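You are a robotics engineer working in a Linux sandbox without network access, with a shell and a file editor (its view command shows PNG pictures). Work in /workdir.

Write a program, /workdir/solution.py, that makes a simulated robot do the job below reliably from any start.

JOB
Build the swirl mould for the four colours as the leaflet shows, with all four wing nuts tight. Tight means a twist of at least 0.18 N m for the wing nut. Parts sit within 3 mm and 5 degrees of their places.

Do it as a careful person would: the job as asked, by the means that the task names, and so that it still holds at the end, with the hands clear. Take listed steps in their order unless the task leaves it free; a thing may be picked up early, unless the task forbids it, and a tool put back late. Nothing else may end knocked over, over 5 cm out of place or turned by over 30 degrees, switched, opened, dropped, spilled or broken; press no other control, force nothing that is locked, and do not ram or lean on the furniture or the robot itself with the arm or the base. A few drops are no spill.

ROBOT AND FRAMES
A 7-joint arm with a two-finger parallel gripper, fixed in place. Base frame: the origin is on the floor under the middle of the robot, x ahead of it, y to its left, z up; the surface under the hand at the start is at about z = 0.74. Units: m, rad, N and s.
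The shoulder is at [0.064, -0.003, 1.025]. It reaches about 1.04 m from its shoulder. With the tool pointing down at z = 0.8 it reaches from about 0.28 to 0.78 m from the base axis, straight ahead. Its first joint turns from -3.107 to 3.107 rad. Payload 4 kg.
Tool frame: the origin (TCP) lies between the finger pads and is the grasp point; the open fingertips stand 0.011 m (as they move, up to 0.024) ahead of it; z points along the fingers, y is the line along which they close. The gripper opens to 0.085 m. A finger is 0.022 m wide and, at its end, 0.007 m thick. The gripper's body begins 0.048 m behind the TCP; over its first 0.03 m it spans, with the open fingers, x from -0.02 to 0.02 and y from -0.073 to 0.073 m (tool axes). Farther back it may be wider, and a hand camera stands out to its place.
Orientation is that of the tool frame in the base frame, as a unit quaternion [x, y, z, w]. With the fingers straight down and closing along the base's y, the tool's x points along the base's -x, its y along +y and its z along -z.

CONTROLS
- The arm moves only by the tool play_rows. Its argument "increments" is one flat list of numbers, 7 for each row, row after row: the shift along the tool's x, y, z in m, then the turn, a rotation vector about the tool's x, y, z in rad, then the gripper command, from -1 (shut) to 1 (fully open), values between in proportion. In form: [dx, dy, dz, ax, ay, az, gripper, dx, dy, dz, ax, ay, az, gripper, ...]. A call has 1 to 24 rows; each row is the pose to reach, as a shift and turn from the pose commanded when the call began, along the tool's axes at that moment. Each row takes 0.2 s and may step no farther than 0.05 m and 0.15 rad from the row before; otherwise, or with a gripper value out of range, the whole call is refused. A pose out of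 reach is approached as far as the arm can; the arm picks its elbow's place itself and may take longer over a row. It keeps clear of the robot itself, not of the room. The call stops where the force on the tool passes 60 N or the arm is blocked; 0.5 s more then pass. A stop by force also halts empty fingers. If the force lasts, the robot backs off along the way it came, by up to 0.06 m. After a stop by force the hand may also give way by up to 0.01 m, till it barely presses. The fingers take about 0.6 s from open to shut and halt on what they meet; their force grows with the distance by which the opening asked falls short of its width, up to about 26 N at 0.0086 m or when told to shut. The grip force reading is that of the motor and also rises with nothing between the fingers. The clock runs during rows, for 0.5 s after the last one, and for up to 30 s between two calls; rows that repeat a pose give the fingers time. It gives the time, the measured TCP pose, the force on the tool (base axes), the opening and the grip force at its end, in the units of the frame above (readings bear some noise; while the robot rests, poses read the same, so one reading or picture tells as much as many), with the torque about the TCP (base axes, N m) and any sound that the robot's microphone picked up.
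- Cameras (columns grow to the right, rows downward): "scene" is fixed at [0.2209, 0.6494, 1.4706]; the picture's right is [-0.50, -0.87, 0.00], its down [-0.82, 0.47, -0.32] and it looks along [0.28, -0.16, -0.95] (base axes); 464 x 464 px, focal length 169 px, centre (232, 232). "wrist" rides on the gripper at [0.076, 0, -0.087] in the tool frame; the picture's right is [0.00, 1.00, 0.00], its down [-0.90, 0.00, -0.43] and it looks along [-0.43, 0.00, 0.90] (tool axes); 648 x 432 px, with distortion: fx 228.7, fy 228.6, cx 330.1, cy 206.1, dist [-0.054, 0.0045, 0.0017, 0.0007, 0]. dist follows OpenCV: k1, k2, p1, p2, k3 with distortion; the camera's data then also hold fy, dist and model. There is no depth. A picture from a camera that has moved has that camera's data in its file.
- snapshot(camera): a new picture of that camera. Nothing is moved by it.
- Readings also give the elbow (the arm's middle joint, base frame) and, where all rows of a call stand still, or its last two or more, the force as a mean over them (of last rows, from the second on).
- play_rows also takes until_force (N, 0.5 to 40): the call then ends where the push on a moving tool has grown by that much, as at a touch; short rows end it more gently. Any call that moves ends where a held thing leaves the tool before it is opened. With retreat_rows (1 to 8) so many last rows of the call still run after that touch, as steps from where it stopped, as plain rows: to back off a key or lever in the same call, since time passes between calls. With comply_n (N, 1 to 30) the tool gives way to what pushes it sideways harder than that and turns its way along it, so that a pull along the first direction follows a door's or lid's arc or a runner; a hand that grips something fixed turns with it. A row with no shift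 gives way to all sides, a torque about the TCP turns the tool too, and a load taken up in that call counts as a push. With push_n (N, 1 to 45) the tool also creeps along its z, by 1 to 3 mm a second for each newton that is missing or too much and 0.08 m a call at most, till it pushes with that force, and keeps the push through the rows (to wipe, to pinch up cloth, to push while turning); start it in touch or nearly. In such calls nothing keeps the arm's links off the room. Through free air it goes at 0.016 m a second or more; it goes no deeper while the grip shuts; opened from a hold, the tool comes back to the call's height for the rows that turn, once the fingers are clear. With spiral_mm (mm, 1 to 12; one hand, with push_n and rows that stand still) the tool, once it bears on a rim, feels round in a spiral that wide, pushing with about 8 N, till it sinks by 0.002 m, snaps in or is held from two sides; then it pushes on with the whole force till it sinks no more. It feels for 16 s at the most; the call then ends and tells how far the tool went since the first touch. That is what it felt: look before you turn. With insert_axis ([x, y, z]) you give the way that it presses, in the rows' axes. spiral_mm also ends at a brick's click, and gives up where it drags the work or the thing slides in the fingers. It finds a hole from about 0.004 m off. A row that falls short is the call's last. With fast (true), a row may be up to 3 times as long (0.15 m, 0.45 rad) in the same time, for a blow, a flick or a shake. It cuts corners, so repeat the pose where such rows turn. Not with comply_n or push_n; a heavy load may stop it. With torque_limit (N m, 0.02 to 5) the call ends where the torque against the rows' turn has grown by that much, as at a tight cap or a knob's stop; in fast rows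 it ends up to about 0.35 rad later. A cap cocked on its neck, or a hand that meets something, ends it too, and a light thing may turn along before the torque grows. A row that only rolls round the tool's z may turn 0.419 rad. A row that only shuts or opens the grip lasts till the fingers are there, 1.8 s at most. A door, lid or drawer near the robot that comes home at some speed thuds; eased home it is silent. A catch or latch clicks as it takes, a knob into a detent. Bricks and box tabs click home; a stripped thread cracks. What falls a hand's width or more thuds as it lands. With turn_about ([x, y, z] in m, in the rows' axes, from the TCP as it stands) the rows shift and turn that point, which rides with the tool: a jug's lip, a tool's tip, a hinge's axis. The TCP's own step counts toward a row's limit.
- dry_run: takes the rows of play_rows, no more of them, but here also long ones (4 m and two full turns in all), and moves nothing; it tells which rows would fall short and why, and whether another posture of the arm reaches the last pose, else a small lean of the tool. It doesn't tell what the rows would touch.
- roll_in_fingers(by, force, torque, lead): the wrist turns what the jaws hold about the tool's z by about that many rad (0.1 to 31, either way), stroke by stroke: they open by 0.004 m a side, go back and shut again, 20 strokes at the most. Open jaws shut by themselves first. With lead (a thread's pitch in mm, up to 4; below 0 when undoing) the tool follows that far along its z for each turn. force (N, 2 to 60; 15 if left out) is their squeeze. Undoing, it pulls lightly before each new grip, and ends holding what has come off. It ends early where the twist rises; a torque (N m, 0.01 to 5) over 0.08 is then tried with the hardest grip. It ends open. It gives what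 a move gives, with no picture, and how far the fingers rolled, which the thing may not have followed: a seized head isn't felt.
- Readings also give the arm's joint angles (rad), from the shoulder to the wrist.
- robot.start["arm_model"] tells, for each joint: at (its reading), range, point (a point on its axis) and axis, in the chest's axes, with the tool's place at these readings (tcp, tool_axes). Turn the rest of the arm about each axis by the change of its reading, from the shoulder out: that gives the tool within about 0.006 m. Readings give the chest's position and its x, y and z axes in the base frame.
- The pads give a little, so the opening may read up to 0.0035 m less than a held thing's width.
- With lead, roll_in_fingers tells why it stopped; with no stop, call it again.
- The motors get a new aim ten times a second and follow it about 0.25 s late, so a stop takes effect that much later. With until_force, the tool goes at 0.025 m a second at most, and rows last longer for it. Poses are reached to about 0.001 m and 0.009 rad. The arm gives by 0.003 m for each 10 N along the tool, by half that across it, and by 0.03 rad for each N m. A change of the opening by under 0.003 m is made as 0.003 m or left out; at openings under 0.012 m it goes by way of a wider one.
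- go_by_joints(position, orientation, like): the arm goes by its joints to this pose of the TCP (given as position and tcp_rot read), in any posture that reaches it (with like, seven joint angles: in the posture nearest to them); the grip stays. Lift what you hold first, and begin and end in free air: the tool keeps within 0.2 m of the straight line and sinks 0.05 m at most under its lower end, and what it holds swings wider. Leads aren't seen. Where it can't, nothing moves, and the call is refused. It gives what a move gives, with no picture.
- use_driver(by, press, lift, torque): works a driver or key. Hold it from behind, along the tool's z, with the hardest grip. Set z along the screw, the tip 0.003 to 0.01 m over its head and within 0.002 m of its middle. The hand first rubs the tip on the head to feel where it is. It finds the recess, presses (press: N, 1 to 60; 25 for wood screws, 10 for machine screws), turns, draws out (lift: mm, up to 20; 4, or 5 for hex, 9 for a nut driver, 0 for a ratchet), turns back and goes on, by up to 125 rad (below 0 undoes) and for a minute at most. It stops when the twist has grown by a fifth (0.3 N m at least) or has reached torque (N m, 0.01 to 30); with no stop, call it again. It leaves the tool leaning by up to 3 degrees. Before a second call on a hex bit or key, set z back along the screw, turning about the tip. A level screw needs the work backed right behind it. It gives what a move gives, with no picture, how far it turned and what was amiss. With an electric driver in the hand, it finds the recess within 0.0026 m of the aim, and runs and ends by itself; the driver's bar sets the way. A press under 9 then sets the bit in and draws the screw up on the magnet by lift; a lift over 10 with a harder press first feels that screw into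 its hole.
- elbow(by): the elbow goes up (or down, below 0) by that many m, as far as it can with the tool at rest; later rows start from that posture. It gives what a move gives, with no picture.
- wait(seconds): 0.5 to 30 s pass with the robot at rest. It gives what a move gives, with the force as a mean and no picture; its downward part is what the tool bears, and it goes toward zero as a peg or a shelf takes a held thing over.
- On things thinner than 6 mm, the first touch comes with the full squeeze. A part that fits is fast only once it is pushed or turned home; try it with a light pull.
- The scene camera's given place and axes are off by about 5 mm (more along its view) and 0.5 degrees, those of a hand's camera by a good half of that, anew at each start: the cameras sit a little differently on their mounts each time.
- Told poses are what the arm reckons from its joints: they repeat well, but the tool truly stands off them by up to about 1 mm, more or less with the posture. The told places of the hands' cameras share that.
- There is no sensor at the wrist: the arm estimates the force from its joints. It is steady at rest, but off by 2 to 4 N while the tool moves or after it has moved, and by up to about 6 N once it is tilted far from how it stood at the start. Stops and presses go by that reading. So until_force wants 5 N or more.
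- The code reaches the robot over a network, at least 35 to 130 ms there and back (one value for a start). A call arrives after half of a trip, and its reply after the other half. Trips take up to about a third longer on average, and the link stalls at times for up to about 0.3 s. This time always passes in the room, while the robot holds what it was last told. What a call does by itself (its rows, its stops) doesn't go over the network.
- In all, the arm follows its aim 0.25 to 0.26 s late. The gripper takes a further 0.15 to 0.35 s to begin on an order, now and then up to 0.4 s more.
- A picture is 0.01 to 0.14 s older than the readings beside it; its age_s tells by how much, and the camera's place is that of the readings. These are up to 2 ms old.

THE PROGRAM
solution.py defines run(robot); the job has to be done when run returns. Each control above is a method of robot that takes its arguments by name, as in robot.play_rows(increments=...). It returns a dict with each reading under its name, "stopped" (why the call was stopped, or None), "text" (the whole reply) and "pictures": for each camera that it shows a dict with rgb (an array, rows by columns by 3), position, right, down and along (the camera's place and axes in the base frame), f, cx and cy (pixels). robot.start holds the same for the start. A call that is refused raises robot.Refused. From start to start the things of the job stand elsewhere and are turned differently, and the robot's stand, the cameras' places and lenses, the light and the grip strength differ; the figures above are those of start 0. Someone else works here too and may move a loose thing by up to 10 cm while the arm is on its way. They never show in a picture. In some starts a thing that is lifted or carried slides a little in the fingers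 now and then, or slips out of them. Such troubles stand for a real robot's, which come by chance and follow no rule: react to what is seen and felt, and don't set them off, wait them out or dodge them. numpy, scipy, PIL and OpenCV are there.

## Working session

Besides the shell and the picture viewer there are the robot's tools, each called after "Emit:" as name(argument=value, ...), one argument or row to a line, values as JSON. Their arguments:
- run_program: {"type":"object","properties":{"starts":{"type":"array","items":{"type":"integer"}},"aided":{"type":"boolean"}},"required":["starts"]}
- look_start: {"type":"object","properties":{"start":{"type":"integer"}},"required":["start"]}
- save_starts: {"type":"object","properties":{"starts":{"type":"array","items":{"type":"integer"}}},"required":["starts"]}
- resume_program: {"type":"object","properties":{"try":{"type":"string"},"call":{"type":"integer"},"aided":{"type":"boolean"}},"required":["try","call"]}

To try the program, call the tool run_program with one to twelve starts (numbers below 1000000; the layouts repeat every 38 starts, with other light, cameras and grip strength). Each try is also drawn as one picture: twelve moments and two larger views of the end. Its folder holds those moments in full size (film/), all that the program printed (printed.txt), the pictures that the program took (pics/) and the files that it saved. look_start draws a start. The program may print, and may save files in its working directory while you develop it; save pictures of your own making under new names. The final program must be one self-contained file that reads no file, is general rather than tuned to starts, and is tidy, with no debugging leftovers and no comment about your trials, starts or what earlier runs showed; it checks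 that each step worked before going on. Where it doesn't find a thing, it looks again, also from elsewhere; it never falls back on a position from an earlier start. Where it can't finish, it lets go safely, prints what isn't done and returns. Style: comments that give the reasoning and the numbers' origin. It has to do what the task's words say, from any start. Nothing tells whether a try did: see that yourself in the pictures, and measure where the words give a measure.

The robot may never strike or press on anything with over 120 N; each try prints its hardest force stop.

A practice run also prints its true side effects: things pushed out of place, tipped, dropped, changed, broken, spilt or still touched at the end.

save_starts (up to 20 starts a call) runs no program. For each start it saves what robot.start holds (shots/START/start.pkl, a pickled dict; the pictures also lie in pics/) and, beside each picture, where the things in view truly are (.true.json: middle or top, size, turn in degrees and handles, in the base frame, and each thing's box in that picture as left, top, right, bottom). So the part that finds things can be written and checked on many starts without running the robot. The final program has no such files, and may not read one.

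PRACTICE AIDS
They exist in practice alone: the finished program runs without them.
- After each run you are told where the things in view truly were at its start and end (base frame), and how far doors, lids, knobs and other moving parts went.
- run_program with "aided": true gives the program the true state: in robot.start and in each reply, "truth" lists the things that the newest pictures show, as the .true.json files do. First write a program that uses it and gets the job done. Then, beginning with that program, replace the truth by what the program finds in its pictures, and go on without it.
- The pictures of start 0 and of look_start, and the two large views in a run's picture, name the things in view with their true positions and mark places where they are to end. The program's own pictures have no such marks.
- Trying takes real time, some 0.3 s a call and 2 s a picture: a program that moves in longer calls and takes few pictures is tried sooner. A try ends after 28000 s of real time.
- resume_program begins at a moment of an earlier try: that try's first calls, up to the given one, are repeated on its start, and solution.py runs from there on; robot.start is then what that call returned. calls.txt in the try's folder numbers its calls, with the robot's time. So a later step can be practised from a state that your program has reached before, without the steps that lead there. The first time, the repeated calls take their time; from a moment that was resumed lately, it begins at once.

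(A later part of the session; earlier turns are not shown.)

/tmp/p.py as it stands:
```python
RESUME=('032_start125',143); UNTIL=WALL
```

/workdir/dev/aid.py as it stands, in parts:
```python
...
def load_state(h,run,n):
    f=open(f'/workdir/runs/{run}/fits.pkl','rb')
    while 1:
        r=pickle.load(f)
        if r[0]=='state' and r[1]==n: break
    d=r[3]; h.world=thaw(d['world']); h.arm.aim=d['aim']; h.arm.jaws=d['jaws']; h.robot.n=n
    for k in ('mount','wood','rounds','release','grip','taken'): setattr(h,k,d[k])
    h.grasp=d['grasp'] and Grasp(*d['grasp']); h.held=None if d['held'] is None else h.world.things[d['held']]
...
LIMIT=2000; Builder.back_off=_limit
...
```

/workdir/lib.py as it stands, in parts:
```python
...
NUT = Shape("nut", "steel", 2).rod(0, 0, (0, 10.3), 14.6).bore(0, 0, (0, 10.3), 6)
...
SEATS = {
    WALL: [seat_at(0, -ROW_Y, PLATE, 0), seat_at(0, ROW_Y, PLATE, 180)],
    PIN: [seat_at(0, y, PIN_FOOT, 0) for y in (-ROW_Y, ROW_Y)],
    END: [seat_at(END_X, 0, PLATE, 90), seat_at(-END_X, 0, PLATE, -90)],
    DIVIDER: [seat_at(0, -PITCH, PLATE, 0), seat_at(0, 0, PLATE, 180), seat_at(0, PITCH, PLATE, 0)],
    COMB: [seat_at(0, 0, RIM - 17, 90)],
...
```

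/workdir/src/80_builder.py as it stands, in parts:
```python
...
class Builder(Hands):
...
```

```bash
cd /workdir; cat > dev/resume.py <<'EOF'

# practice only: go on from a saved state, and stop after a kind of part
_init=Builder.__init__
def _resumed(h,robot):
    if 'wrist' not in robot.start['pictures']:
        robot.start=dict(robot.start); robot.start['pictures']=robot.r.snapshot(camera='wrist')['pictures']
    _init(h,robot)
    if RESUME: load_state(h,*RESUME)
Builder.__init__=_resumed
_due=due
def due(w):
    s=_due(w); order=list(SEATS)
    return None if s is None or order.index(s)>order.index(UNTIL) else s
RESUME=None; UNTIL=NUT; LIMIT=9000
EOF
./build.sh dev/resume.py /tmp/p.py; cat src/80_builder.py src/90_run.py
```

```text
2572 solution.py
# ---------------------------------------------------------------------------
# The job: look round, then one step after the other, each planned from what was last seen.
# ---------------------------------------------------------------------------


class Builder(Hands):
    def __init__(self, robot):
        super().__init__(robot)
        self.rounds = 0
        self.setbacks = 0  # since a part was last built in
        self.random = np.random.default_rng(0)
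        self.wood = None
        self.overview = []  # pictures that show where the table ends

    def find_table(self):
        """First sight of the table. The hand starts rolled close to its stop, so it turns the short way."""
        azimuth, radius, height = to_polar(self.arm.tcp)[:3]
        self.go(from_polar(azimuth, radius, max(height, LOOKOUT), np.sign(self.arm.reply["joint angles"][6]) * np.pi / 2))
        scene = self.robot.snapshot(camera="scene")["pictures"]["scene"]
        self.overview += [Picture(scene, self.arm.tcp, self.arm.opening, inv(self.arm.tcp) @ camera_place(scene)), self.look()]
        self.world = World(find_table(self.overview, [wood_colour([picture]) for picture in self.overview]))

    def sweep(self, radius, height, roll):
        """Pictures along an arc over the table, drawn in where the room's walls are near. Each round has other places."""
        obstacles = self.world.obstacles()
        turns = np.linspace(-52, 52, 6) + (-7, 0, 7)[self.rounds % 3]
        azimuths = np.minimum(heading(self.world.table[:3, 0]) + turns * DEG, LEFTMOST)
        pictures = []
        for azimuth in azimuths[::1 if to_polar(self.arm.tcp)[0] < azimuths.mean() else -1]:
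            options = (from_polar(azimuth, drawn_in, height, roll) for drawn_in in np.arange(radius, 0.33, -0.03))
            for T in options:
                if joints(T) is not None and clearance(placed(hand(WIDEST), T), obstacles, 0.06) > 0.05:
                    self.travel(T, WIDEST)
                    pictures.append(self.look())
                    break
        return pictures

    def look_round(self):
        """Two sweeps, with the camera on either side of the hand, and from them all that is on the table.

        If something is missing, or a look round hasn't helped, two more sweeps look behind things.
        """
        self.right_shoulder()
        if not self.world:
            self.find_table()
        world, first = self.world, not self.world.things
        height = LOOKOUT if first else LOOKOUT - 0.07
        roll = np.copysign(np.pi / 2, to_polar(self.arm.tcp)[3])
        self.rounds += 1
        pictures = []
        for radius, roll in ((0.42, roll), (0.62, -roll)):
            pictures += self.sweep(radius, height, roll)
            if not pictures:
                raise Trouble("there is no room to look round")
            if first:
                self.wood = wood_colour(pictures)
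                world.table = find_table(self.overview + pictures,
                                         [wood_colour([picture]) for picture in self.overview] + [self.wood] * len(pictures))
        if first:
            find_mould(table_survey(world, pictures, self.wood), world)
            self.mount = calibrate(pictures, self.mount, at_height(world.base.pose, TABLE))
            for picture in pictures:
                picture.set_mount(self.mount)
        take_stock(world, pictures, self.wood)
        if self.setbacks > 2 or any(len(world.all_of(shape)) < kind.count for shape, kind in KINDS.items()):
            pictures += self.sweep(0.64, LOOKOUT, 0)
            self.rounds += 1
            pictures += self.sweep(0.52, LOOKOUT - 0.05, -roll)
            take_stock(world, pictures, self.wood)

    def holds_on(self, thing, choice):
        """What failed once might fail again, so setbacks bring some chance into the holds' costs."""
        return [Hold(grasp, take._replace(cost=take.cost + self.random.uniform(0, min(0.3 * self.setbacks, 2))))
                for grasp, take in holds_for(thing.shape, thing.pose, self.world.obstacles(thing), choice)]

    def spots_for(self, thing):
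        """Free spots, the best first; after setbacks, others first."""
        spots = free_spots(self.world, thing)
        return list(np.roll(spots, -(self.setbacks // 2), axis=0))

    def look_into_seat(self, shape, seat):
        """A part that was lost over its seat may have dropped in."""
        world, self.doubt = self.world, None
        thing = Thing(shape, world.base.pose @ seat, seat)
        pictures = self.look_closely(thing)
        twins = [other for other in world.loose(shape) if clearance(other.boxes, thing.boxes) < 0]
        world.things = [other for other in world.things if other not in twins]
        self.locate_mould(pictures)
        found = fit_seated(world, thing, pictures)
        thing.pose = found.pose
        world.things += [thing] if found.support > SEEN + 0.1 else twins

    def carry_on(self, thing, holds, seats, urgent=False):
        """Brings a part into the first of these seats that it can, or else to a free spot. Tells if it found a way."""
        moves = ((best_fitting(self.world, thing, holds, seat), seat) for seat in seats)
        move, seat = next((option for option in moves if option[0]), (None, None))
        move = move or best_set_down(self.world, thing, holds, self.spots_for(thing), urgent)
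        if not move:
            return False
        if not self.held:
            self.take(thing, move)
            self.lift(PULL_OUT)
            self.leave_brink()
        if seat is not None:
            self.build_in(seat, move.leave)
        elif thing.shape is DIVIDER and move.leave.part[2, 2] > 0.9:
            self.stand_in_holders(move.leave)
        else:
            self.set_down(move.leave)
        self.setbacks += bool(seats) and seat is None
        return True

    def handle(self, thing, seats, urgent=False):
        """Has a close look at a loose part and moves it on, by a usual hold if one will do. Tells if it found a way."""
        find_again(self.world, thing, self.look_closely(thing), self.wood)
        return any(self.carry_on(thing, self.holds_on(thing, choice(thing.shape)), seats, urgent)
                   for choice in (GRASPS.get, odd_grasps))

    def next_part(self, shape):
        """Moves one part of this kind on, after whatever has fallen on the mould or on that part."""
        world = self.world
        pairs, seats = pairing(world, shape), open_seats(world, shape)
        if self.setbacks > 2:
            pairs = [pairs[i] for i in self.random.permutation(len(pairs))]
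        fallen = lying_on_mould(world) + [other for thing, _ in pairs for other in lying_on(world, thing)]
        queue = {thing: seats if thing.shape is shape else [] for thing in fallen}
        queue.update({thing: [seat] + seats for thing, seat in pairs if thing not in fallen})
        if any(self.handle(thing, its_seats, thing in fallen) for thing, its_seats in queue.items()):
            return
        if not any(self.make_room(thing) for thing in queue):
            raise Trouble(f"no {shape.name} is found that can be taken")
        self.setbacks += 1

    def make_room(self, thing):
        """Takes away a part that keeps the hand from this one, or else shoves this one clear. Tells if it found a way."""
        if any(self.handle(other, []) for other in blocking(self.world, thing)):
            return True
        path = best_shove(self.world, thing, self.random)
        if path:
            self.shove(thing, *path)
        return bool(path)

    def see_to_held(self, seats):
        """A part that is still in the hand after a trouble gets one more try. Then it is set down, to be taken anew."""
        self.retries += 1
        if self.retries <= 2:
            self.locate_held(self.look())
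            self.grasp = self.grasp._replace(pose=inv(self.grip))
            if self.carry_on(self.held, [Hold(self.grasp, Stop(0, None, None))], seats if self.retries == 1 else []):
                return
        name = self.held.shape.name
        self.put_down()
        raise Trouble(f"the {name} had to be put down")

    def haul(self, path):
        """Slides the mould along a path by its first wall."""
        world = self.world
        wall = world.built(WALL)[0]
        obstacles = world.obstacles(wall, world.base)
        moves = []
        for grasp, take in holds_for(WALL, wall.pose, obstacles, GRASPS[WALL] + HAUL_GRASPS):
            leave = best_stop((path[-1] @ inv(path[0]) @ take.part)[None], grasp, 0.01, obstacles)
            moves += [Move(grasp.cost + take.cost + leave.cost, grasp, take, leave)] if leave else []
        if not moves:
            raise Trouble("the mould can't be held to slide it")
        move = min(moves, key=lambda move: move.cost)
        self.take(wall, move)
        self.held = None
        tool = inv(path[0]) @ self.arm.aim
        self.arm.play([T @ tool for T in path], until_force=25)
        world.move_mould(self.arm.tcp @ inv(tool))
        self.let_go(move.leave.opening)
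        self.locate_mould([self.look()], [wall])

    def step(self):
        """Does the next thing that is to be done. Tells if there was one."""
        world, shape = self.world, due(self.world)
        if self.held:
            self.see_to_held(open_seats(world, shape) if self.held.shape is shape else [])
            return True
        if self.doubt:
            self.look_into_seat(*self.doubt)
            return True
        for nut in world.built(NUT):
            if not nut.tight:
                self.screw_down(nut)
                return True
        if shape is None:
            return False
        # The small parts may lie where the mould has to pass, or where its walls would keep the hand from them.
        path = haul_path(world, world.loose(COMB, NUT))
        world.keep_out = site(path)
        for thing in world.loose(COMB, BAR, NUT) if shape in (WALL, PIN) else []:
            thing.cleared = thing.cleared or not crowded(world, thing)
            if not thing.cleared and holds_for(thing.shape, thing.pose, world.obstacles(thing)):
                thing.cleared = True
                if self.handle(thing, []):
                    return True
        if len(path) > 1 and len(world.built()) > 1:
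            self.haul(haul_path(world, []))
        else:
            self.next_part(shape)
        return True

    def back_off(self):
        """From wherever a step ended, out into free air."""
        arm = self.arm
        if self.held and not self.holding():
            arm.set_jaws(0)
            if arm.opening < 1.5 * MM:  # half of the thinnest part
                self.held, self.among_things = None, arm.tcp[2, 3] < OVERHEAD
        if not self.held and self.among_things:
            arm.set_jaws(self.release)
            arm.go(arm.aim @ shift(z=-STAND_OFF), step=0.02)
            self.among_things = False
        rows = climb(arm.aim, TABLE + 0.22, 0.6)
        if gap(rows[0], rows[-1])[0] > MM:
            arm.play(rows_along(rows, 0.02))

    def progress(self):
        return sum(1 + thing.tight for thing in self.world.built()) if self.world else 0

    def finish(self):
        """Puts down what is still held, clears the hand, and tells what isn't done."""
        try:
            self.back_off()
            if self.held:
                self.put_down()
                self.back_off()
        except Trouble as trouble:
            print(f"The hand may not be clear: {trouble}.")
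        left = [f"{count} {shape.name}(s) to put in" for shape in SEATS
                if (count := len(open_seats(self.world, shape) if self.world else SEATS[shape]))]
        left += ["a nut to tighten" for nut in (self.world.built(NUT) if self.world else []) if not nut.tight]
        print("Not done: " + ", ".join(left) + "." if left else "The mould is built and its four nuts are tight.")

    def put_down(self):
        """The last resort for a held part, however it sits in the fingers: down on a free spot, by feel."""
        height = OVERHEAD + np.linalg.norm(corners(placed(self.held.shape.boxes, self.grip)), axis=1).max()
        self.follow(rows_along(climb(self.arm.aim, height, 0.6)))
        for turn, spot in itertools.product((to_polar(self.arm.aim)[3:], [0]), self.spots_for(self.held)):
            top, bottom = (from_polar(*to_polar(pose(spot))[:2], z, *turn) for z in (height, TABLE))
            if all(joints(T) is not None for T in (top, bottom)):
                self.travel(top)
                self.arm.go(bottom, step=CREEP, until_force=TOUCH)
                self.let_go(self.release)
                return
        raise Trouble(f"there is no room for the {self.held.shape.name}")


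# Troubles come by chance, and most are over after one more look. So many in a row with no part built in are not.
MOST_SETBACKS = 16


def run(robot):
    builder = Builder(robot)
    record, lost = 0, True
    while builder.setbacks < MOST_SETBACKS:
        try:
            if lost:
                builder.back_off()
            if lost and not builder.held:  # a part that is carried round might fall anywhere
                builder.look_round()
                lost = False
            if not builder.step():
                break
        except Trouble as trouble:
            print(f"Setback: {trouble}.")
            builder.setbacks, lost = builder.setbacks + 1, True
        if builder.progress() > record:
            record, builder.setbacks = builder.progress(), 0
    builder.finish()
```

Emit:
resume_program(
  try="032_start125",
  call=143,
  aided=true,
)

```text
start 125: the program ran to its end; ended at 925 s after 265 calls; force stops 0; side effects: none; picture: runs/035_start125/film.png
truly, at the start (base frame, m): mould base middle [0.555, 0.466, 0.796], turned -44.0 degrees; brass pin middle [0.23, 0.418, 0.798], turned -46.0 degrees; brass pin middle [0.273, 0.46, 0.798], turned -46.0 degrees; long mould wall middle [0.155, 0.713, 0.75], turned 44.0 degrees; long mould wall middle [0.225, 0.587, 0.783], turned 44.0 degrees; slotted mould end middle [0.217, 0.489, 0.783], turned 44.0 degrees; slotted mould end middle [0.324, 0.593, 0.783], turned 44.0 degrees; divider middle [0.705, 0.131, 0.796], turned 48.0 degrees; divider middle [0.734, 0.106, 0.796], turned -132.0 degrees; divider middle [0.762, 0.081, 0.796], turned 48.0 degrees; spacer comb middle [0.352, 0.384, 0.754], turned -85.0 degrees; clamp bar middle [0.66, 0.265, 0.76],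 turned -42.0 degrees; clamp bar middle [0.709, 0.222, 0.76], turned -42.0 degrees; wing nut middle [0.426, 0.253, 0.747], turned -146.0 degrees; wing nut middle [0.664, 0.132, 0.755], turned -145.0 degrees; wing nut middle [0.41, 0.172, 0.747], turned -52.0 degrees
truly, at the end (base frame, m): mould base middle [0.505, 0.414, 0.796], turned -44.0 degrees; long mould wall middle [0.541, 0.451, 0.795], turned -44.0 degrees; long mould wall middle [0.468, 0.377, 0.795], turned -44.0 degrees; slotted mould end middle [0.216, 0.489, 0.783], turned 44.0 degrees; slotted mould end middle [0.324, 0.593, 0.783], turned 44.0 degrees; divider middle [0.705, 0.131, 0.796], turned 48.0 degrees; divider middle [0.734, 0.106, 0.796], turned -132.0 degrees; divider middle [0.762, 0.081, 0.796], turned 48.0 degrees; spacer comb middle [0.333, 0.371, 0.754], turned 120.0 degrees; clamp bar middle [0.66, 0.265, 0.76], turned -42.0 degrees; clamp bar middle [0.709, 0.222, 0.76], turned -42.0 degrees; wing nut middle [0.426, 0.253, 0.747], turned -146.0 degrees; wing nut middle [0.41, 0.172, 0.747], turned -52.0 degrees; wing nut middle [0.514, 0.211, 0.75], turned -163.0 degrees; swirl mould leaflet middle [0.709, 0.631, 0.873], turned -46.0 degrees; mould wall board middle [0.246, 0.566, 0.756], turned -46.0 degrees
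Setback: no wall is found that can be taken.
Setback: the wall is not where it was.
Setback: no wall is found that can be taken.
Not done: 2 pin(s) to put in, 2 end(s) to put in, 3 divider(s) to put in, 1 comb(s) to put in, 2 bar(s) to put in, 4 nut(s) to put in.
```

```bash
cd /workdir; grep -n "=== " runs/035_start125/log.txt | cut -c1-170
```

```text
1:=== BACK call 143
3:=== ROUND call 144
62:=== STOCK wall:1
63:=== STEP call 202 t=415.4 built 2
64:=== TROUBLE no wall is found that can be taken
65:=== BACK call 202
66:=== ROUND call 202
96:=== STOCK complete
97:=== STEP call 231 t=487.2 built 2
107:=== holds wall 90 err=[-0.2, 0.0, -0.1] tilt 91/90 yaw -29.0/-28.7
108:=== take wall lean 48 40 w 0.07 open 0.085 0.085 cost 3.44
121:=== set_down [220.5, 568.2, 889.0] [-23.5, -87.8, -23.5]
160:=== STEP call 255 t=561.4 built 2
171:=== holds wall 44 err=[0.2, 0.2, 0.0] tilt 90/90 yaw 60.0/-45.8
172:=== take wall lean 70 20 w 0.02 open 0.042 0.042 cost 1.86
179:=== TROUBLE the wall is not where it was
180:=== BACK call 266
182:=== ROUND call 267
239:=== STOCK wall:1
240:=== STEP call 323 t=706.9 built 2
241:=== TROUBLE no wall is found that can be taken
242:=== BACK call 323
243:=== ROUND call 323
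301:=== STOCK complete
302:=== STEP call 380 t=848.4 built 2
312:=== holds wall 26 err=[-0.3, -0.2, -0.5] tilt 178/2 yaw 150.0/-29.7
313:=== take wall lean 8 10 w 0.02 open 0.042 0.042 cost 0.45
468:=== STEP call 406 t=922.4 built 3
469:=== BACK call 406
```

View /workdir/runs/035_start125/film.png

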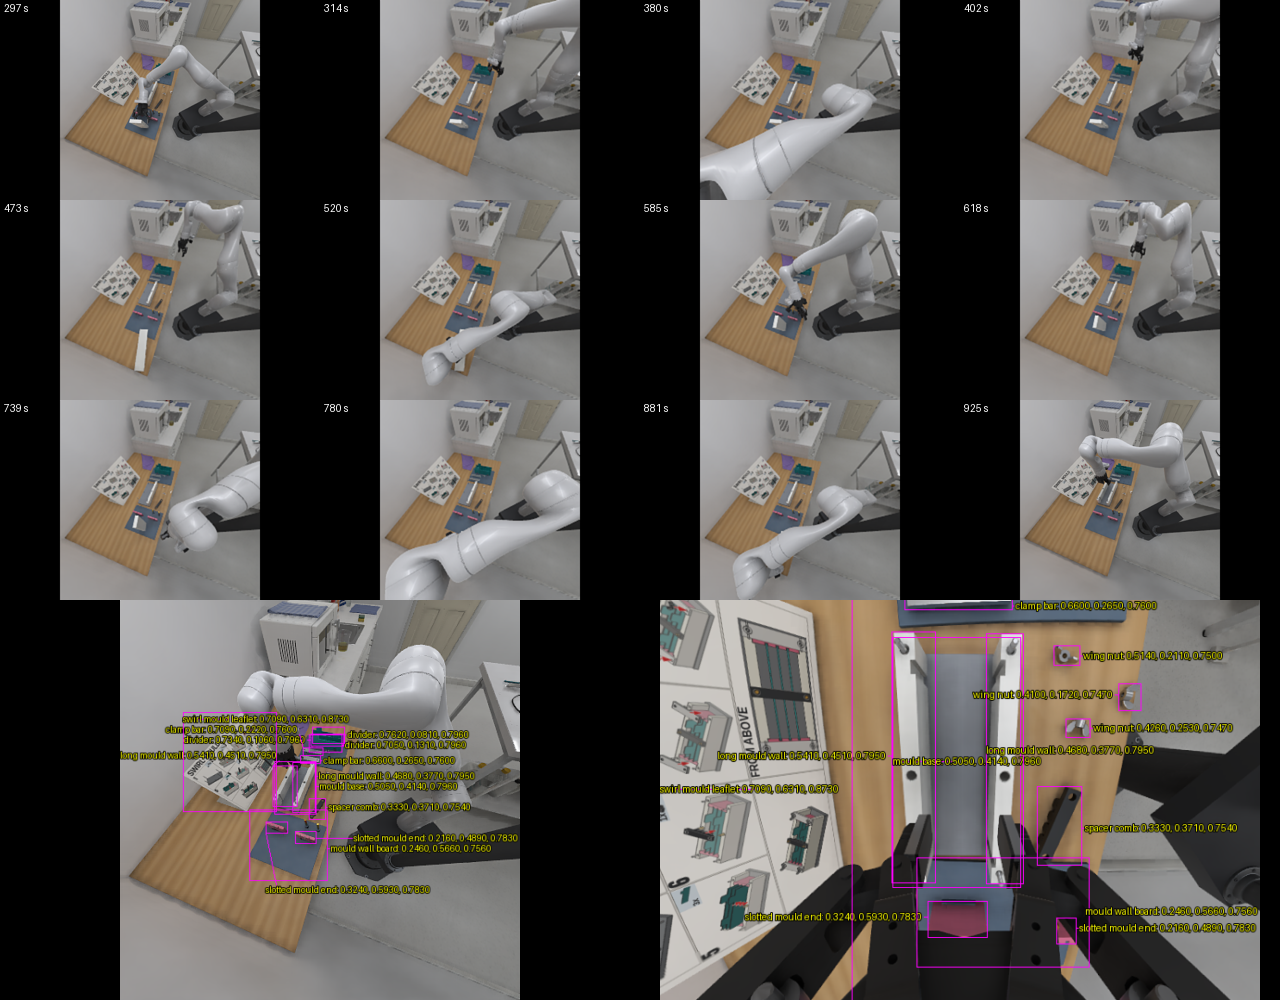

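```bash
cd /workdir; cat src/65_stock.py src/45_find.py
```

```text
# ---------------------------------------------------------------------------
# Taking stock: from a round of pictures to the things on the table.
# ---------------------------------------------------------------------------

# The share of its edges that a thing shows where the fit has it: mostly over 0.6, by chance 0.3 or so.
# Less will do for the mould and for a part in the fingers, which are known to be there.
SEEN, GLIMPSED = 0.5, 0.38


def find_table(pictures, wood):
    """The pose of the table's top, with x pointing away from the robot: where its outline takes in the most wood."""
    survey = Survey(pictures, wood, shift(*SHOULDER[:2]), (1.5, 1.5), 5 * MM)
    share = survey.layer("wood", TABLE)
    gain = np.float32((share > 0.6) - 0.05 * (share < 0.2))
    centre = len(gain) // 2

    def best_place(yaw):
        turned = cv2.warpAffine(gain, cv2.getRotationMatrix2D((centre, centre), -yaw, 1), gain.shape)
        means = cv2.blur(turned, np.rint(2 * TABLE_HALF[::-1] / survey.cell).astype(int), borderType=cv2.BORDER_CONSTANT)[centre:]
        ahead, aside = np.unravel_index(means.argmax(), means.shape)
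        return means.max(), survey.area @ turn_z(yaw * DEG) @ shift(ahead * survey.cell, (aside - centre) * survey.cell, TABLE)

    wooden, T = max(map(best_place, np.arange(-180, 180, 0.5)), key=lambda place: place[0])
    if wooden < 0.15:
        raise Trouble("the table is not in sight")
    return T


def table_survey(world, pictures, wood):
    return Survey(pictures, wood, world.table, TABLE_HALF - (5 * MM, 40 * MM), 3 * MM).confine()


def joined(things, T):
    """Several things as one shape with its origin at T."""
    whole = Shape("mould", "something", 6)
    for thing in things:
        local = inv(T) @ thing.pose
        edges, faces = thing.shape.edges @ local[:3, :3].T, thing.shape.faces @ local[:3, :3].T
        edges[:, 0] += local[:3, 3]
        faces[:, 0] += local[:3, 3]
        whole.edges, whole.faces = np.vstack([whole.edges, edges]), np.vstack([whole.faces, faces])
        whole.radii = np.append(whole.radii, thing.shape.radii)
        whole.boxes = whole.cores = np.vstack([whole.cores, placed(thing.shape.cores, local)])
    return whole


def account_for(survey, things):
    for shape in {thing.shape for thing in things}:
        boxes = np.vstack([thing.boxes for thing in things if thing.shape is shape])
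        if shape is LEAFLET:  # its pictures have the colours of all the parts, and its sheet curls
            boxes[:, 4] += 8 * MM
            survey.cover(boxes)
        else:
            survey.cover(boxes, "steel" if shape is WALL else shape.tint)  # in the shade, white is as dark as steel


def find_mould(survey, world):
    """Finds the base, or the mould as far as it is built."""
    built = world.built()
    shape = joined(built, world.base.pose) if len(built) > 1 else BASE
    found = find(survey, shape, KINDS[BASE], world.boxes(*built), [thing.pose for thing in world.all_of(BASE)])
    if not found:
        raise Trouble("the mould is not in sight")
    if not built:
        world.things.append(Thing(BASE, found[0], np.eye(4)))
    world.move_mould(min(found[0], found[0] @ turn_z(np.pi), key=lambda T: gap(T, world.base.pose)[1]))


def find_board(survey, world, shape, parts, hints):
    """The boards look alike, either way round. The parts in its holders, on the +x half, tell which is which."""
    def evidence(T):
        places = [carry(inv(T), thing.pose[:3, 3]) for thing in world.loose(*parts)]
        return (sum(0 < x < BOARD_HALF[0] and abs(y) < BOARD_HALF[1] for x, y, _ in places)
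                + sum(farthest(shape, T, hint) < 0.03 for hint in hints))

    slabs = find(survey, shape, BOARDS, world.boxes(), hints)
    if slabs:
        world.things.append(Thing(shape, max((T @ turn_z(turn) for T in slabs for turn in (0, np.pi)), key=evidence)))
        survey.cover(world.things[-1].boxes)


def take_stock(world, pictures, wood):
    """Finds everything anew. Only what is built in is remembered."""
    survey = table_survey(world, pictures, wood)
    before = {shape: [thing.pose for thing in world.loose(shape)] for shape in (*KINDS, WALL_BOARD, DIVIDER_BOARD)}
    world.things = world.built()
    for shape, kind in KINDS.items():
        missing = kind.count - len(world.built(shape))
        if shape is BASE:
            find_mould(survey, world)
        elif missing:
            poses = find(survey, shape, kind._replace(count=missing), world.boxes(), before[shape])
            world.things += [Thing(shape, T) for T in poses]
        account_for(survey, world.built() if shape is BASE else world.loose(shape))
    for shape, parts in ((DIVIDER_BOARD, [DIVIDER]), (WALL_BOARD, [END, PIN])):
        find_board(survey, world, shape, parts, before[shape])
    # Now that it is known what hides what, each fit is worth doing again.
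    for thing in world.loose(*SEATS):
        again = fit(thing.shape, thing.pose, pictures, world.boxes(thing), KINDS[thing.shape].spread, search=0)
        thing.pose = settled(thing.shape, again.pose, world.under(thing))
    # What is left over is the cloth, or a part that wasn't recognised. The boards' rims are too thin to count.
    survey.cover(world.boxes(*world.all_of(WALL_BOARD, DIVIDER_BOARD)))
    odd = survey.layer("something", TABLE + 5 * MM) > 0.65
    spots = survey.floor[cv2.erode(odd.astype(np.uint8), np.ones((3, 3))) > 0]
    spots = np.unique(np.rint(spots / 0.02), axis=0) * 0.02 + TABLE * UP
    world.clutter = np.vstack([NO_BOXES] + [placed(box((-12, 12), (-12, 12), (0, 30)), pose(spot)) for spot in spots])


def fit_seated(world, thing, pictures):
    """Fits a part within the play of its seat. A nut on its stud may stand at any turn and height."""
    seat, others = world.base.pose @ thing.seat, world.boxes(thing)
    if thing.shape is not NUT:
        return fit(thing.shape, nearest_like(thing.shape, seat, thing.pose), pictures, others, spread(0.7, 0.05, 0.05, 0.4), search=4)
    return max((fit(NUT, seat @ pose(z * MM * UP, spin * DEG * UP), pictures, others, spread(0.5, 2, 1, 10), search=5)
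                for z in (0, 3, 6) for spin in range(0, 180, 20)), key=lambda one: one.support)


def find_again(world, thing, pictures, wood):
    """Finds one loose part in close pictures, whichever way it lies."""
    shape, others = thing.shape, world.boxes(thing)
    reach = np.ptp(corners(shape.boxes), axis=0).max() / 2 + 0.025
    survey = Survey(pictures, wood, pose(middle(shape, thing.pose)), (reach, reach), shape.step / 2 * MM)
    account_for(survey, [other for other in world.all_of(*KINDS) if other is not thing])
    found = find(survey, shape, KINDS[shape]._replace(count=1), others, [thing.pose])
    if not found or any(clearance(placed(shape.boxes, found[0]), other.boxes) < -2 * MM
                        for other in world.loose(shape) if other is not thing):
        raise Trouble(f"the {shape.name} is not where it was")
    thing.pose = fit(shape, found[0], pictures, others, KINDS[shape].spread, search=3).pose
    thing.pose = right_way_round(shape, settled(shape, thing.pose, world.under(thing)), pictures, others)


# ---------------------------------------------------------------------------
# Finding: colour tells roughly where a thing is, then its edges tell exactly.
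# ---------------------------------------------------------------------------

# Colours count against the table's wood, which takes out the light and the camera's cast.
# Each is log(R/G) and log(G/B), how far the two may be off, and the range of log(G).
TINTS = {
    "wood": (0.0, 0.0, 0.16, -1.0, 0.4),
    "slate": (-0.33, -0.48, 0.09, -0.9, -0.08),
    "paper": (-0.17, -0.28, 0.11, -0.05, 1.0),
    "grey": (-0.22, -0.37, 0.09, -0.15, 0.3),
    "white": (-0.19, -0.32, 0.11, 0.15, 1.0),
    "steel": (-0.19, -0.32, 0.11, -0.35, 1.0),
    "neutral": (-0.19, -0.32, 0.2, -9, 9),
    "black": (-0.19, -0.32, 0.13, -1.6, -0.45),
    "pink": (0.42, -0.55, 0.3, -1.6, 0.4),
    "teal": (-1.4, -0.36, 0.75, -1.6, 0.5),
    "brass": (0.08, 0.75, 0.55, -1.2, 0.8),
}
COLOURED = ("pink", "teal", "brass")  # these show on shaded sides as well; the others on lit tops only
LAYER = 6 * MM


def colours(picture):
    light = np.log(cv2.GaussianBlur(picture.rgb, (0, 0), 0.6) + 4)
    return np.dstack([light[..., 0] - light[..., 1], light[..., 1] - light[..., 2], light[..., 1]])


def wood_colour(pictures):
    """The wood is by far the largest warm-coloured thing in view."""
    pixels = np.vstack([colours(picture)[::3, ::3].reshape(-1, 3) for picture in pictures])
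    return np.median(pixels[np.all((pixels[:, :2] > (0.08, 0.15)) & (pixels[:, :2] < (0.6, 0.75)), axis=1)], axis=0)


def likeness(colour, tint):
    """How much each pixel looks like a tint, from 0 to 1. "bare" is wood or board, and "edge" is any contrast.

    "rim of" a tint is where that tint ends.
    """
    if tint.startswith("rim of "):
        return cv2.blur(cv2.morphologyEx(likeness(colour, tint.split()[-1]), cv2.MORPH_GRADIENT, None), (3, 3))
    if tint == "something":
        return 1 - likeness(colour, "bare")
    if tint == "bare":
        return np.maximum(likeness(colour, "wood"), likeness(colour, "slate"))
    if tint == "edge":
        light = np.exp(colour[..., 2])
        slope = np.hypot(*np.gradient(light)) / (light + 0.25)
        return slope / (slope + 0.06)
    red, yellow, width, darkest, brightest = TINTS[tint]
    off = np.hypot(colour[..., 0] - red, colour[..., 1] - yellow) / width
    lit = np.minimum(colour[..., 2] - darkest, brightest - colour[..., 2]) / 0.15 + 0.5
    return np.clip(lit, 0, 1) / (1 + off**6)


def probes(shape, T):
    """What a shape should show from above, as (tint, points): its colour, its upper edges, and the ground beside it."""
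    points, normals = shape.faces.transpose(1, 0, 2)
    inner = carry(T, points[normals @ T[2, :3] > (-0.5 if shape.tint in COLOURED else 0.5)])
    points, _, one, other = (shape.edges[shape.radii == 0] @ T[:3, :3].T).transpose(1, 0, 2)
    points, out = points + T[:3, 3], (one + other) * (1, 1, 0)
    upper = points[np.maximum(one[:, 2], other[:, 2]) > 0.5]
    outer = (points + max(4, shape.step * 0.7) * MM * unit(out))[np.linalg.norm(out, axis=1) > 0.3]
    outer = outer[(apart(outer, placed(shape.boxes, T)) > 2 * MM) & (outer[:, 2] > inner[:, 2].min() - 10 * MM)]
    ground = "wood" if shape.tint == "slate" else "bare"
    random = np.random.default_rng(0)
    return [(tint, random.permutation(points)[:70]) for tint, points in ((shape.tint, inner), ("edge", upper), (ground, outer))]


def outline_map(picture, boxes):
    """For each pixel, the height of the highest of the boxes that it may show, or 0."""
    tops = np.zeros(picture.rgb.shape[:2], np.float32)
    for ends in sorted(corners(boxes).reshape(-1, 8, 3), key=lambda ends: ends[:, 2].max()):
        outline = cv2.convexHull(np.rint(picture.project((ends[:, None] + ends) / 2)).astype(np.int32).reshape(-1, 2))
        cv2.fillConvexPoly(tops, outline, ends[:, 2].max())
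        cv2.polylines(tops, [outline], True, ends[:, 2].max(), 3)
    return tops


class Survey:
    """Pictures of one area from several sides, less what known things account for in them."""

    def __init__(self, pictures, wood, area, half, cell):
        self.pictures, self.area, self.half, self.cell = pictures, at_height(area, 0), np.array(half), cell
        self.colours = [(colours(picture) - own).astype(np.float32)
                        for picture, own in zip(pictures, np.broadcast_to(wood, (len(pictures), 3)))]
        # A pixel that is accounted for tells only about places above the thing that it shows.
        self.tops = [np.pad(outline_map(picture, picture.hand[:-3])[2:-2, 2:-2] * 2, 2, constant_values=2) for picture in pictures]
        self.open = [np.float32(tops == 0) for tops in self.tops]
        self.images = {}
        grid = np.stack(np.meshgrid(*(np.arange(-h, h, cell) for h in half), [0], indexing="ij"), -1)[:, :, 0]
        self.floor = carry(self.area, grid)

    def cover(self, boxes, tint=None):
        """Accounts for the pixels where these boxes are; given their tint, only for those that show it, as things may lie on them."""
        self.images = {}
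        for picture, colour, mask, tops in zip(self.pictures, self.colours, self.open, self.tops):
            own = outline_map(picture, boxes)
            shown = (own > 0) * (likeness(colour, tint) if tint else 1)
            mask *= 1 - shown
            np.maximum(tops, own * (shown > 0.1), out=tops)

    def confine(self):
        """Leaves out what is grey beyond the area: floor and walls have the colours of steel and of the mould."""
        rim = np.vstack([self.floor[0], self.floor[:, -1], self.floor[-1, ::-1], self.floor[::-1, 0]]) + TABLE * UP
        for picture, colour, mask, tops in zip(self.pictures, self.colours, self.open, self.tops):
            beyond = cv2.fillPoly(np.ones_like(mask), [np.rint(picture.project(rim)).astype(np.int32)], 0)
            mask *= 1 - beyond * likeness(colour, "neutral")
            np.maximum(tops, beyond * 2, out=tops)
        return self

    def vote(self, tint, pixels, heights):
        """In what share of the pictures points at these pixels and heights show a tint. Unseen ones count as undecided."""
        if tint not in self.images:
            self.images[tint] = [np.float32(likeness(colour, tint) * mask) for colour, mask in zip(self.colours, self.open)]
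        shown, seen = 0.1, 0.3
        for *images, where in zip(self.images[tint], self.open, self.tops, pixels):
            votes, mask, tops = (sample(image, where) for image in images)
            shown, seen = shown + votes, seen + np.maximum(mask, tops < heights)
        return shown / seen

    def share(self, tint, points):
        return self.vote(tint, (picture.project(points[None]) for picture in self.pictures), points[:, 2])[0]

    def layer(self, tint, height):
        """The share all over the area at one height. The projection is smooth, so every fourth cell is enough for it."""
        coarse = cv2.resize(self.floor, None, fx=0.25, fy=0.25) + height * UP
        pixels = (cv2.resize(np.float32(picture.project(coarse)), self.floor.shape[1::-1]) for picture in self.pictures)
        return self.vote(tint, pixels, float(height))

    def score(self, shape, T):
        return np.mean([self.share(tint, points).mean() for tint, points in probes(shape, T)])

    def search(self, shape, lying, count):
        """The best places for a shape that lies so, over all shifts and turns on the table: (score, pose) pairs."""
        sets = probes(shape, lying)
        points = np.vstack([points for _, points in sets])
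        weights = np.hstack([np.full(len(points), 1 / len(points) / len(sets), np.float32) for _, points in sets])
        keys = [(tint, round(z / LAYER)) for tint, points in sets for z in points[:, 2]]
        layers = sorted(set(keys))
        layer = np.array([layers.index(key) for key in keys])
        centre = points[np.argmin(np.linalg.norm(sets[0][1] - sets[0][1].mean(0), axis=1))] * (1, 1, 0)
        size = np.linalg.norm((points - centre)[:, :2], axis=1).max()
        rim = int(size / self.cell) + 2
        volume = np.pad([self.layer(tint, points[layer == i, 2].mean()) for i, (tint, _) in enumerate(layers)],
                        ((0, 0), (rim, rim), (rim, rim)))
        stride = max(1, round(shape.step * 0.6 * MM / self.cell))
        cells = np.argwhere(volume[np.unique(layer[:len(sets[0][1])])].max(0)[::stride, ::stride] > 0.4) * stride
        yaws = np.linspace(0, 2 * np.pi, max(24, int(6 * size / stride / self.cell)), endpoint=False)
        scores = np.zeros((len(cells), len(yaws)))
        for i, yaw in enumerate(yaws):
            steps = np.rint(carry(turn_z(yaw), points - centre)[:, :2] / self.cell).astype(int)
            offsets = (layer * volume.shape[1] + steps[:, 0]) * volume.shape[2] + steps[:, 1]
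            scores[:, i] = volume.take((cells @ (volume.shape[2], 1))[:, None] + offsets) @ weights
        found = []
        while len(found) < count and scores.max(initial=0) > 0.05:
            best, i = np.unravel_index(scores.argmax(), scores.shape)
            spot = self.area @ shift(*((cells[best] - rim) * self.cell - self.half))
            found.append((scores[best, i], spot @ turn_z(yaws[i]) @ pose(-centre) @ lying))
            scores[np.linalg.norm(cells - cells[best], axis=1) * self.cell < 0.02] = 0
        return found

    def without(self, boxes, tint):
        rest = copy.copy(self)
        rest.open, rest.tops = copy.deepcopy((self.open, self.tops))
        rest.cover(boxes, tint)
        return rest

    def hunt(self, shape, cue, others):
        """Likely poses of a shape at any tilt and height, the best first.

        Many random poses each climb towards where all pictures show the shape's colour and edges. The laggards drop out.
        """
        size, origin = np.array([self.cell, self.cell, 3 * MM]), np.r_[-self.half, TABLE]
        tint, edge = (np.pad(np.dstack([self.layer(tint, z) for z in np.arange(TABLE, TABLE + 0.18, size[2])]), 1)
                      for tint in (shape.tint, cue))
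        # What a part hides seems to have its colour, but the part can't be inside something else.
        cells = np.argwhere(tint > 0.4)
        tint[tuple(cells[apart(carry(self.area, origin + (cells - 1) * size), others) < 0].T)] = 0
        edge *= ndimage.maximum_filter(tint, 3)
        cells = np.argwhere((tint > 0.6) & (edge > 0.3))
        if not len(cells):
            return []
        random, centre = np.random.default_rng(0), middle(shape, np.eye(4))
        rims, _, one, other = random.permutation(shape.edges)[:60].transpose(1, 0, 2)
        points = np.vstack([rims, random.permutation(shape.faces[:, 0])[:20], (rims + 8 * MM * unit(one + other))[:20]]) - centre
        length = np.linalg.norm(points, axis=1).max()

        def merit(places, turns):
            """The colour has to fill the shape, and to end where it does."""
            cloud = np.float32(turns.as_matrix() / size[:, None]) @ np.float32(points.T) + np.float32((places - origin) / size + 1.5)[..., None]
            at = np.ravel_multi_index(tuple(cloud.astype(int).transpose(1, 0, 2)), tint.shape, mode="clip")
            return tint.take(at[:, :-20]).mean(1) - 0.4 * tint.take(at[:, -20:]).mean(1) + 2 * edge.take(at[:, :60]).mean(1)

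        def merits(places, turns):
            """Many poses are rated in batches, to save memory."""
            return np.hstack([merit(places[i:i + 2000], turns[i:i + 2000]) for i in range(0, len(turns), 2000)])

        turns = Rotation.random(40000, random)
        places = origin + (random.choice(cells, len(turns)) - 1) * size - turns.apply(random.choice(points[:60], len(turns)))
        scores = merits(places, turns)
        for scale, climbers in zip(np.geomspace(1, 0.15, 16), np.geomspace(800, 40, 16).astype(int)):
            best = leaders(scores, np.rint(places / (2 * length)), climbers).repeat(10000 // climbers)
            # Each try varies only some of the six freedoms, since a long thing is far better fixed in some than in others.
            change = random.normal(0, scale, (len(best), 6)) * random.random((len(best), 6)) ** 3
            change[::len(best) // climbers] = 0
            places, turns = places[best] + turns[best].apply(change[:, :3]) * 0.4 * length, turns[best] * Rotation.from_rotvec(change[:, 3:])
            scores = merits(places, turns).reshape(climbers, -1)
            best = scores.argmax(1) + np.arange(climbers) * scores.shape[1]
            places, turns, scores = places[best], turns[best], scores.max(1)
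        return [self.area @ pose(places[i], turns[i].as_rotvec()) @ pose(-centre) for i in np.argsort(-scores)]


def leaders(scores, groups, count):
    """Indices of the best scores. Each counts for less the more there are ahead of it in its group, so that no place takes all."""
    order = np.argsort(-scores)[:20 * count]
    ahead = Counter()
    handicap = []
    for group in map(tuple, groups[order]):
        handicap.append(ahead[group] / count)
        ahead[group] += 1
    return order[np.argsort(handicap - scores[order])[:count]]


def lowest(shape, T):
    return carry(T, shape.edges[:, 0])[:, 2].min()


def resting(shape, T, height=TABLE):
    """T raised or lowered till the shape's lowest point is at this height."""
    return moved(T, (height - lowest(shape, T)) * UP)


def middle(shape, T):
    return carry(T, (corners(shape.boxes).min(0) + corners(shape.boxes).max(0)) / 2)


def about_middle(shape, T, turn):
    """T turned about the shape's middle by a rotation vector in the outer frame."""
    return pose(middle(shape, T), turn) @ pose(-middle(shape, T)) @ T


def farthest(shape, A, B):
    """How far a shape's corners lie apart at most between two poses."""
    points = corners(shape.boxes)
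    return np.linalg.norm(carry(A, points) - carry(B, points), axis=1).max()


# Heights come from pictures taken a few cm apart, so they are less sure than places.
HEIGHT_ERROR = 4.5 * MM


def settled(shape, T, ground):
    """Most things lie flat on the ground, and bars on rails as high as a board."""
    axis = T[:3, np.argmax(np.abs(T[2, :3]))]
    for option in (about_middle(shape, T, np.cross(axis * np.sign(axis[2]), UP)), T):
        on_rails = shape is BAR and lowest(shape, option) > ground + BOARD_TOP * MM / 2
        option = resting(shape, option, ground + on_rails * BOARD_TOP * MM)
        if farthest(shape, T, option) < HEIGHT_ERROR and gap(T, option)[1] < 6 * DEG:
            return option
    return T


def spread(side, up, tilt, turn):
    """How far a pose may be off, from mm and degrees."""
    return np.array([side * MM, side * MM, up * MM, tilt * DEG, tilt * DEG, turn * DEG])


def lying(shape, *turns):
    """Poses of a shape, turned about its length by so many degrees, halfway between table and board."""
    return [resting(shape, turn_x(turn * DEG), TABLE + BOARD_TOP * MM / 2) for turn in turns]


# How many there are of each thing, how they may lie, and how far off their colour may put them.
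# Large things come first, as they hide small ones.
Kind = namedtuple("Kind", "count poses spread")
KINDS = {
    LEAFLET: Kind(1, [shift(z=TABLE + 3 * MM) @ turn_x(55 * DEG)], spread(8, 1, 0.5, 2)),
    BASE: Kind(1, [shift(z=TABLE)], spread(4, 0.3, 0.05, 1.5)),
    WALL: Kind(2, lying(WALL, 0, 90, -90), spread(4, 4, 1, 1.5)),
    DIVIDER: Kind(3, lying(DIVIDER, 0, 90, -90), spread(4, 4, 1, 1.5)),
    END: Kind(2, lying(END, 0, 90, -90), spread(4, 4, 1.5, 4)),
    PIN: Kind(2, lying(PIN, 0, 90), spread(3, 4, 2, 3)),
    COMB: Kind(1, lying(COMB, 0, 90, 180), spread(4, 4, 2, 3)),
    BAR: Kind(2, [shift(z=TABLE + 0.016)] + lying(BAR, 0), spread(4, 4, 1.5, 3)),
    NUT: Kind(4, lying(NUT, 0, 90, 118), spread(3, 4, 8, 10)),
}
BOARDS = Kind(2, [shift(z=TABLE)], spread(5, 0.3, 0.05, 2))
FALLEN = spread(4, 4, 5, 4)
Sighting = namedtuple("Sighting", "merit pose")
# Colour score plus edge support. Real things come to 1.0 or more, mostly to 1.3; chance matches to 0.95 or less.
CONVINCING, CLEAR = 0.98, 1.25


def sighting(survey, shape, T, others, play):
    """A fit near T and its merit. A few edges match anywhere, and nothing lies inside the table or another thing."""
    one = fit(shape, T, survey.pictures, others, play)
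    points = carry(one.pose, shape.edges[:, 0])
    buried = min(np.mean(apart(points + lift * UP, others) < -2 * MM) for lift in (0, HEIGHT_ERROR - 2 * MM))
    if shape in SEATS and (points[:, 2].min() < TABLE - HEIGHT_ERROR - 2 * MM or buried > 0.25 and shape is not PIN):
        return Sighting(0, one.pose)
    return Sighting(one.support * min(1, one.count / 100) + survey.score(shape, one.pose), one.pose)


def turned_over(shape, T):
    """The other three ways that a shape's body can fill the same place."""
    centre = shape.boxes[0, 3] if shape is DIVIDER else middle(shape, np.eye(4))
    return [T @ pose(centre, np.pi * axis) @ pose(-centre) for axis in np.eye(3)]


def right_way_round(shape, T, pictures, others):
    """Only their grooves tell the two sides of a wall or an end apart. Grooves out of sight count as undecided."""
    def shown(T):
        one = fit(shape.grooves, T, pictures, others, spread(0.3, 0.3, 0.1, 0.1), search=0)
        return (one.support * one.count + 3) / (one.count + 10)

    return max((T, T @ turn_z(np.pi)), key=shown) if shape.grooves else T


def find(survey, shape, kind, others, hints=()):
    """Poses of up to kind.count things of one shape, the clearest first. Hints are places where one was seen before."""
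    def new(T):
        return all(clearance(placed(shape.boxes, T), placed(shape.boxes, old)) > (-MM if shape is not DIVIDER else -2.5 * MM)
                   and np.linalg.norm(middle(shape, T) - middle(shape, old)) > 5 * MM for old in found)

    def best_with(poses, play):
        sightings.extend(sighting(survey, shape, T, others, play) for T in poses)
        return max((seen for seen in sightings if new(seen.pose)), key=lambda seen: seen.merit, default=Sighting(0, None))

    def variants(seen):
        return [seen.pose, *turned_over(shape, seen.pose)] if seen.merit else []

    guesses = [guess for T in kind.poses for guess in survey.search(shape, T, 6 * kind.count)]
    guesses = [T for _, T in sorted(guesses, key=lambda guess: -guess[0])]
    found, sightings, hunted = [], [], set()
    best_with(hints, kind.spread)
    # One thing gives rise to many guesses, so they are tried a few at a time, and weeded after each find.
    for _ in range(kind.count + 1):
        best = best_with([about_middle(shape, T, turn * UP) for T in guesses[:4] for turn in (0, np.pi)], kind.spread)
        if shape in SEATS:
            best = best_with(variants(best), FALLEN)
            for cue in ("rim of " + shape.tint, "edge"):
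                if best.merit < CLEAR and (cue, len(found)) not in hunted:  # it may have fallen, and lie in any way
                    hunted.add((cue, len(found)))
                    rest = survey.without(np.vstack([NO_BOXES] + [placed(shape.boxes, T) for T in found]), shape.tint)
                    best = best_with(variants(best_with(rest.hunt(shape, cue, others), FALLEN)), FALLEN)
        found += [best.pose] if best.merit > CONVINCING else []
        guesses = [T for T in guesses[4:] if new(T)]
        if len(found) == kind.count:
            break
    return found
```

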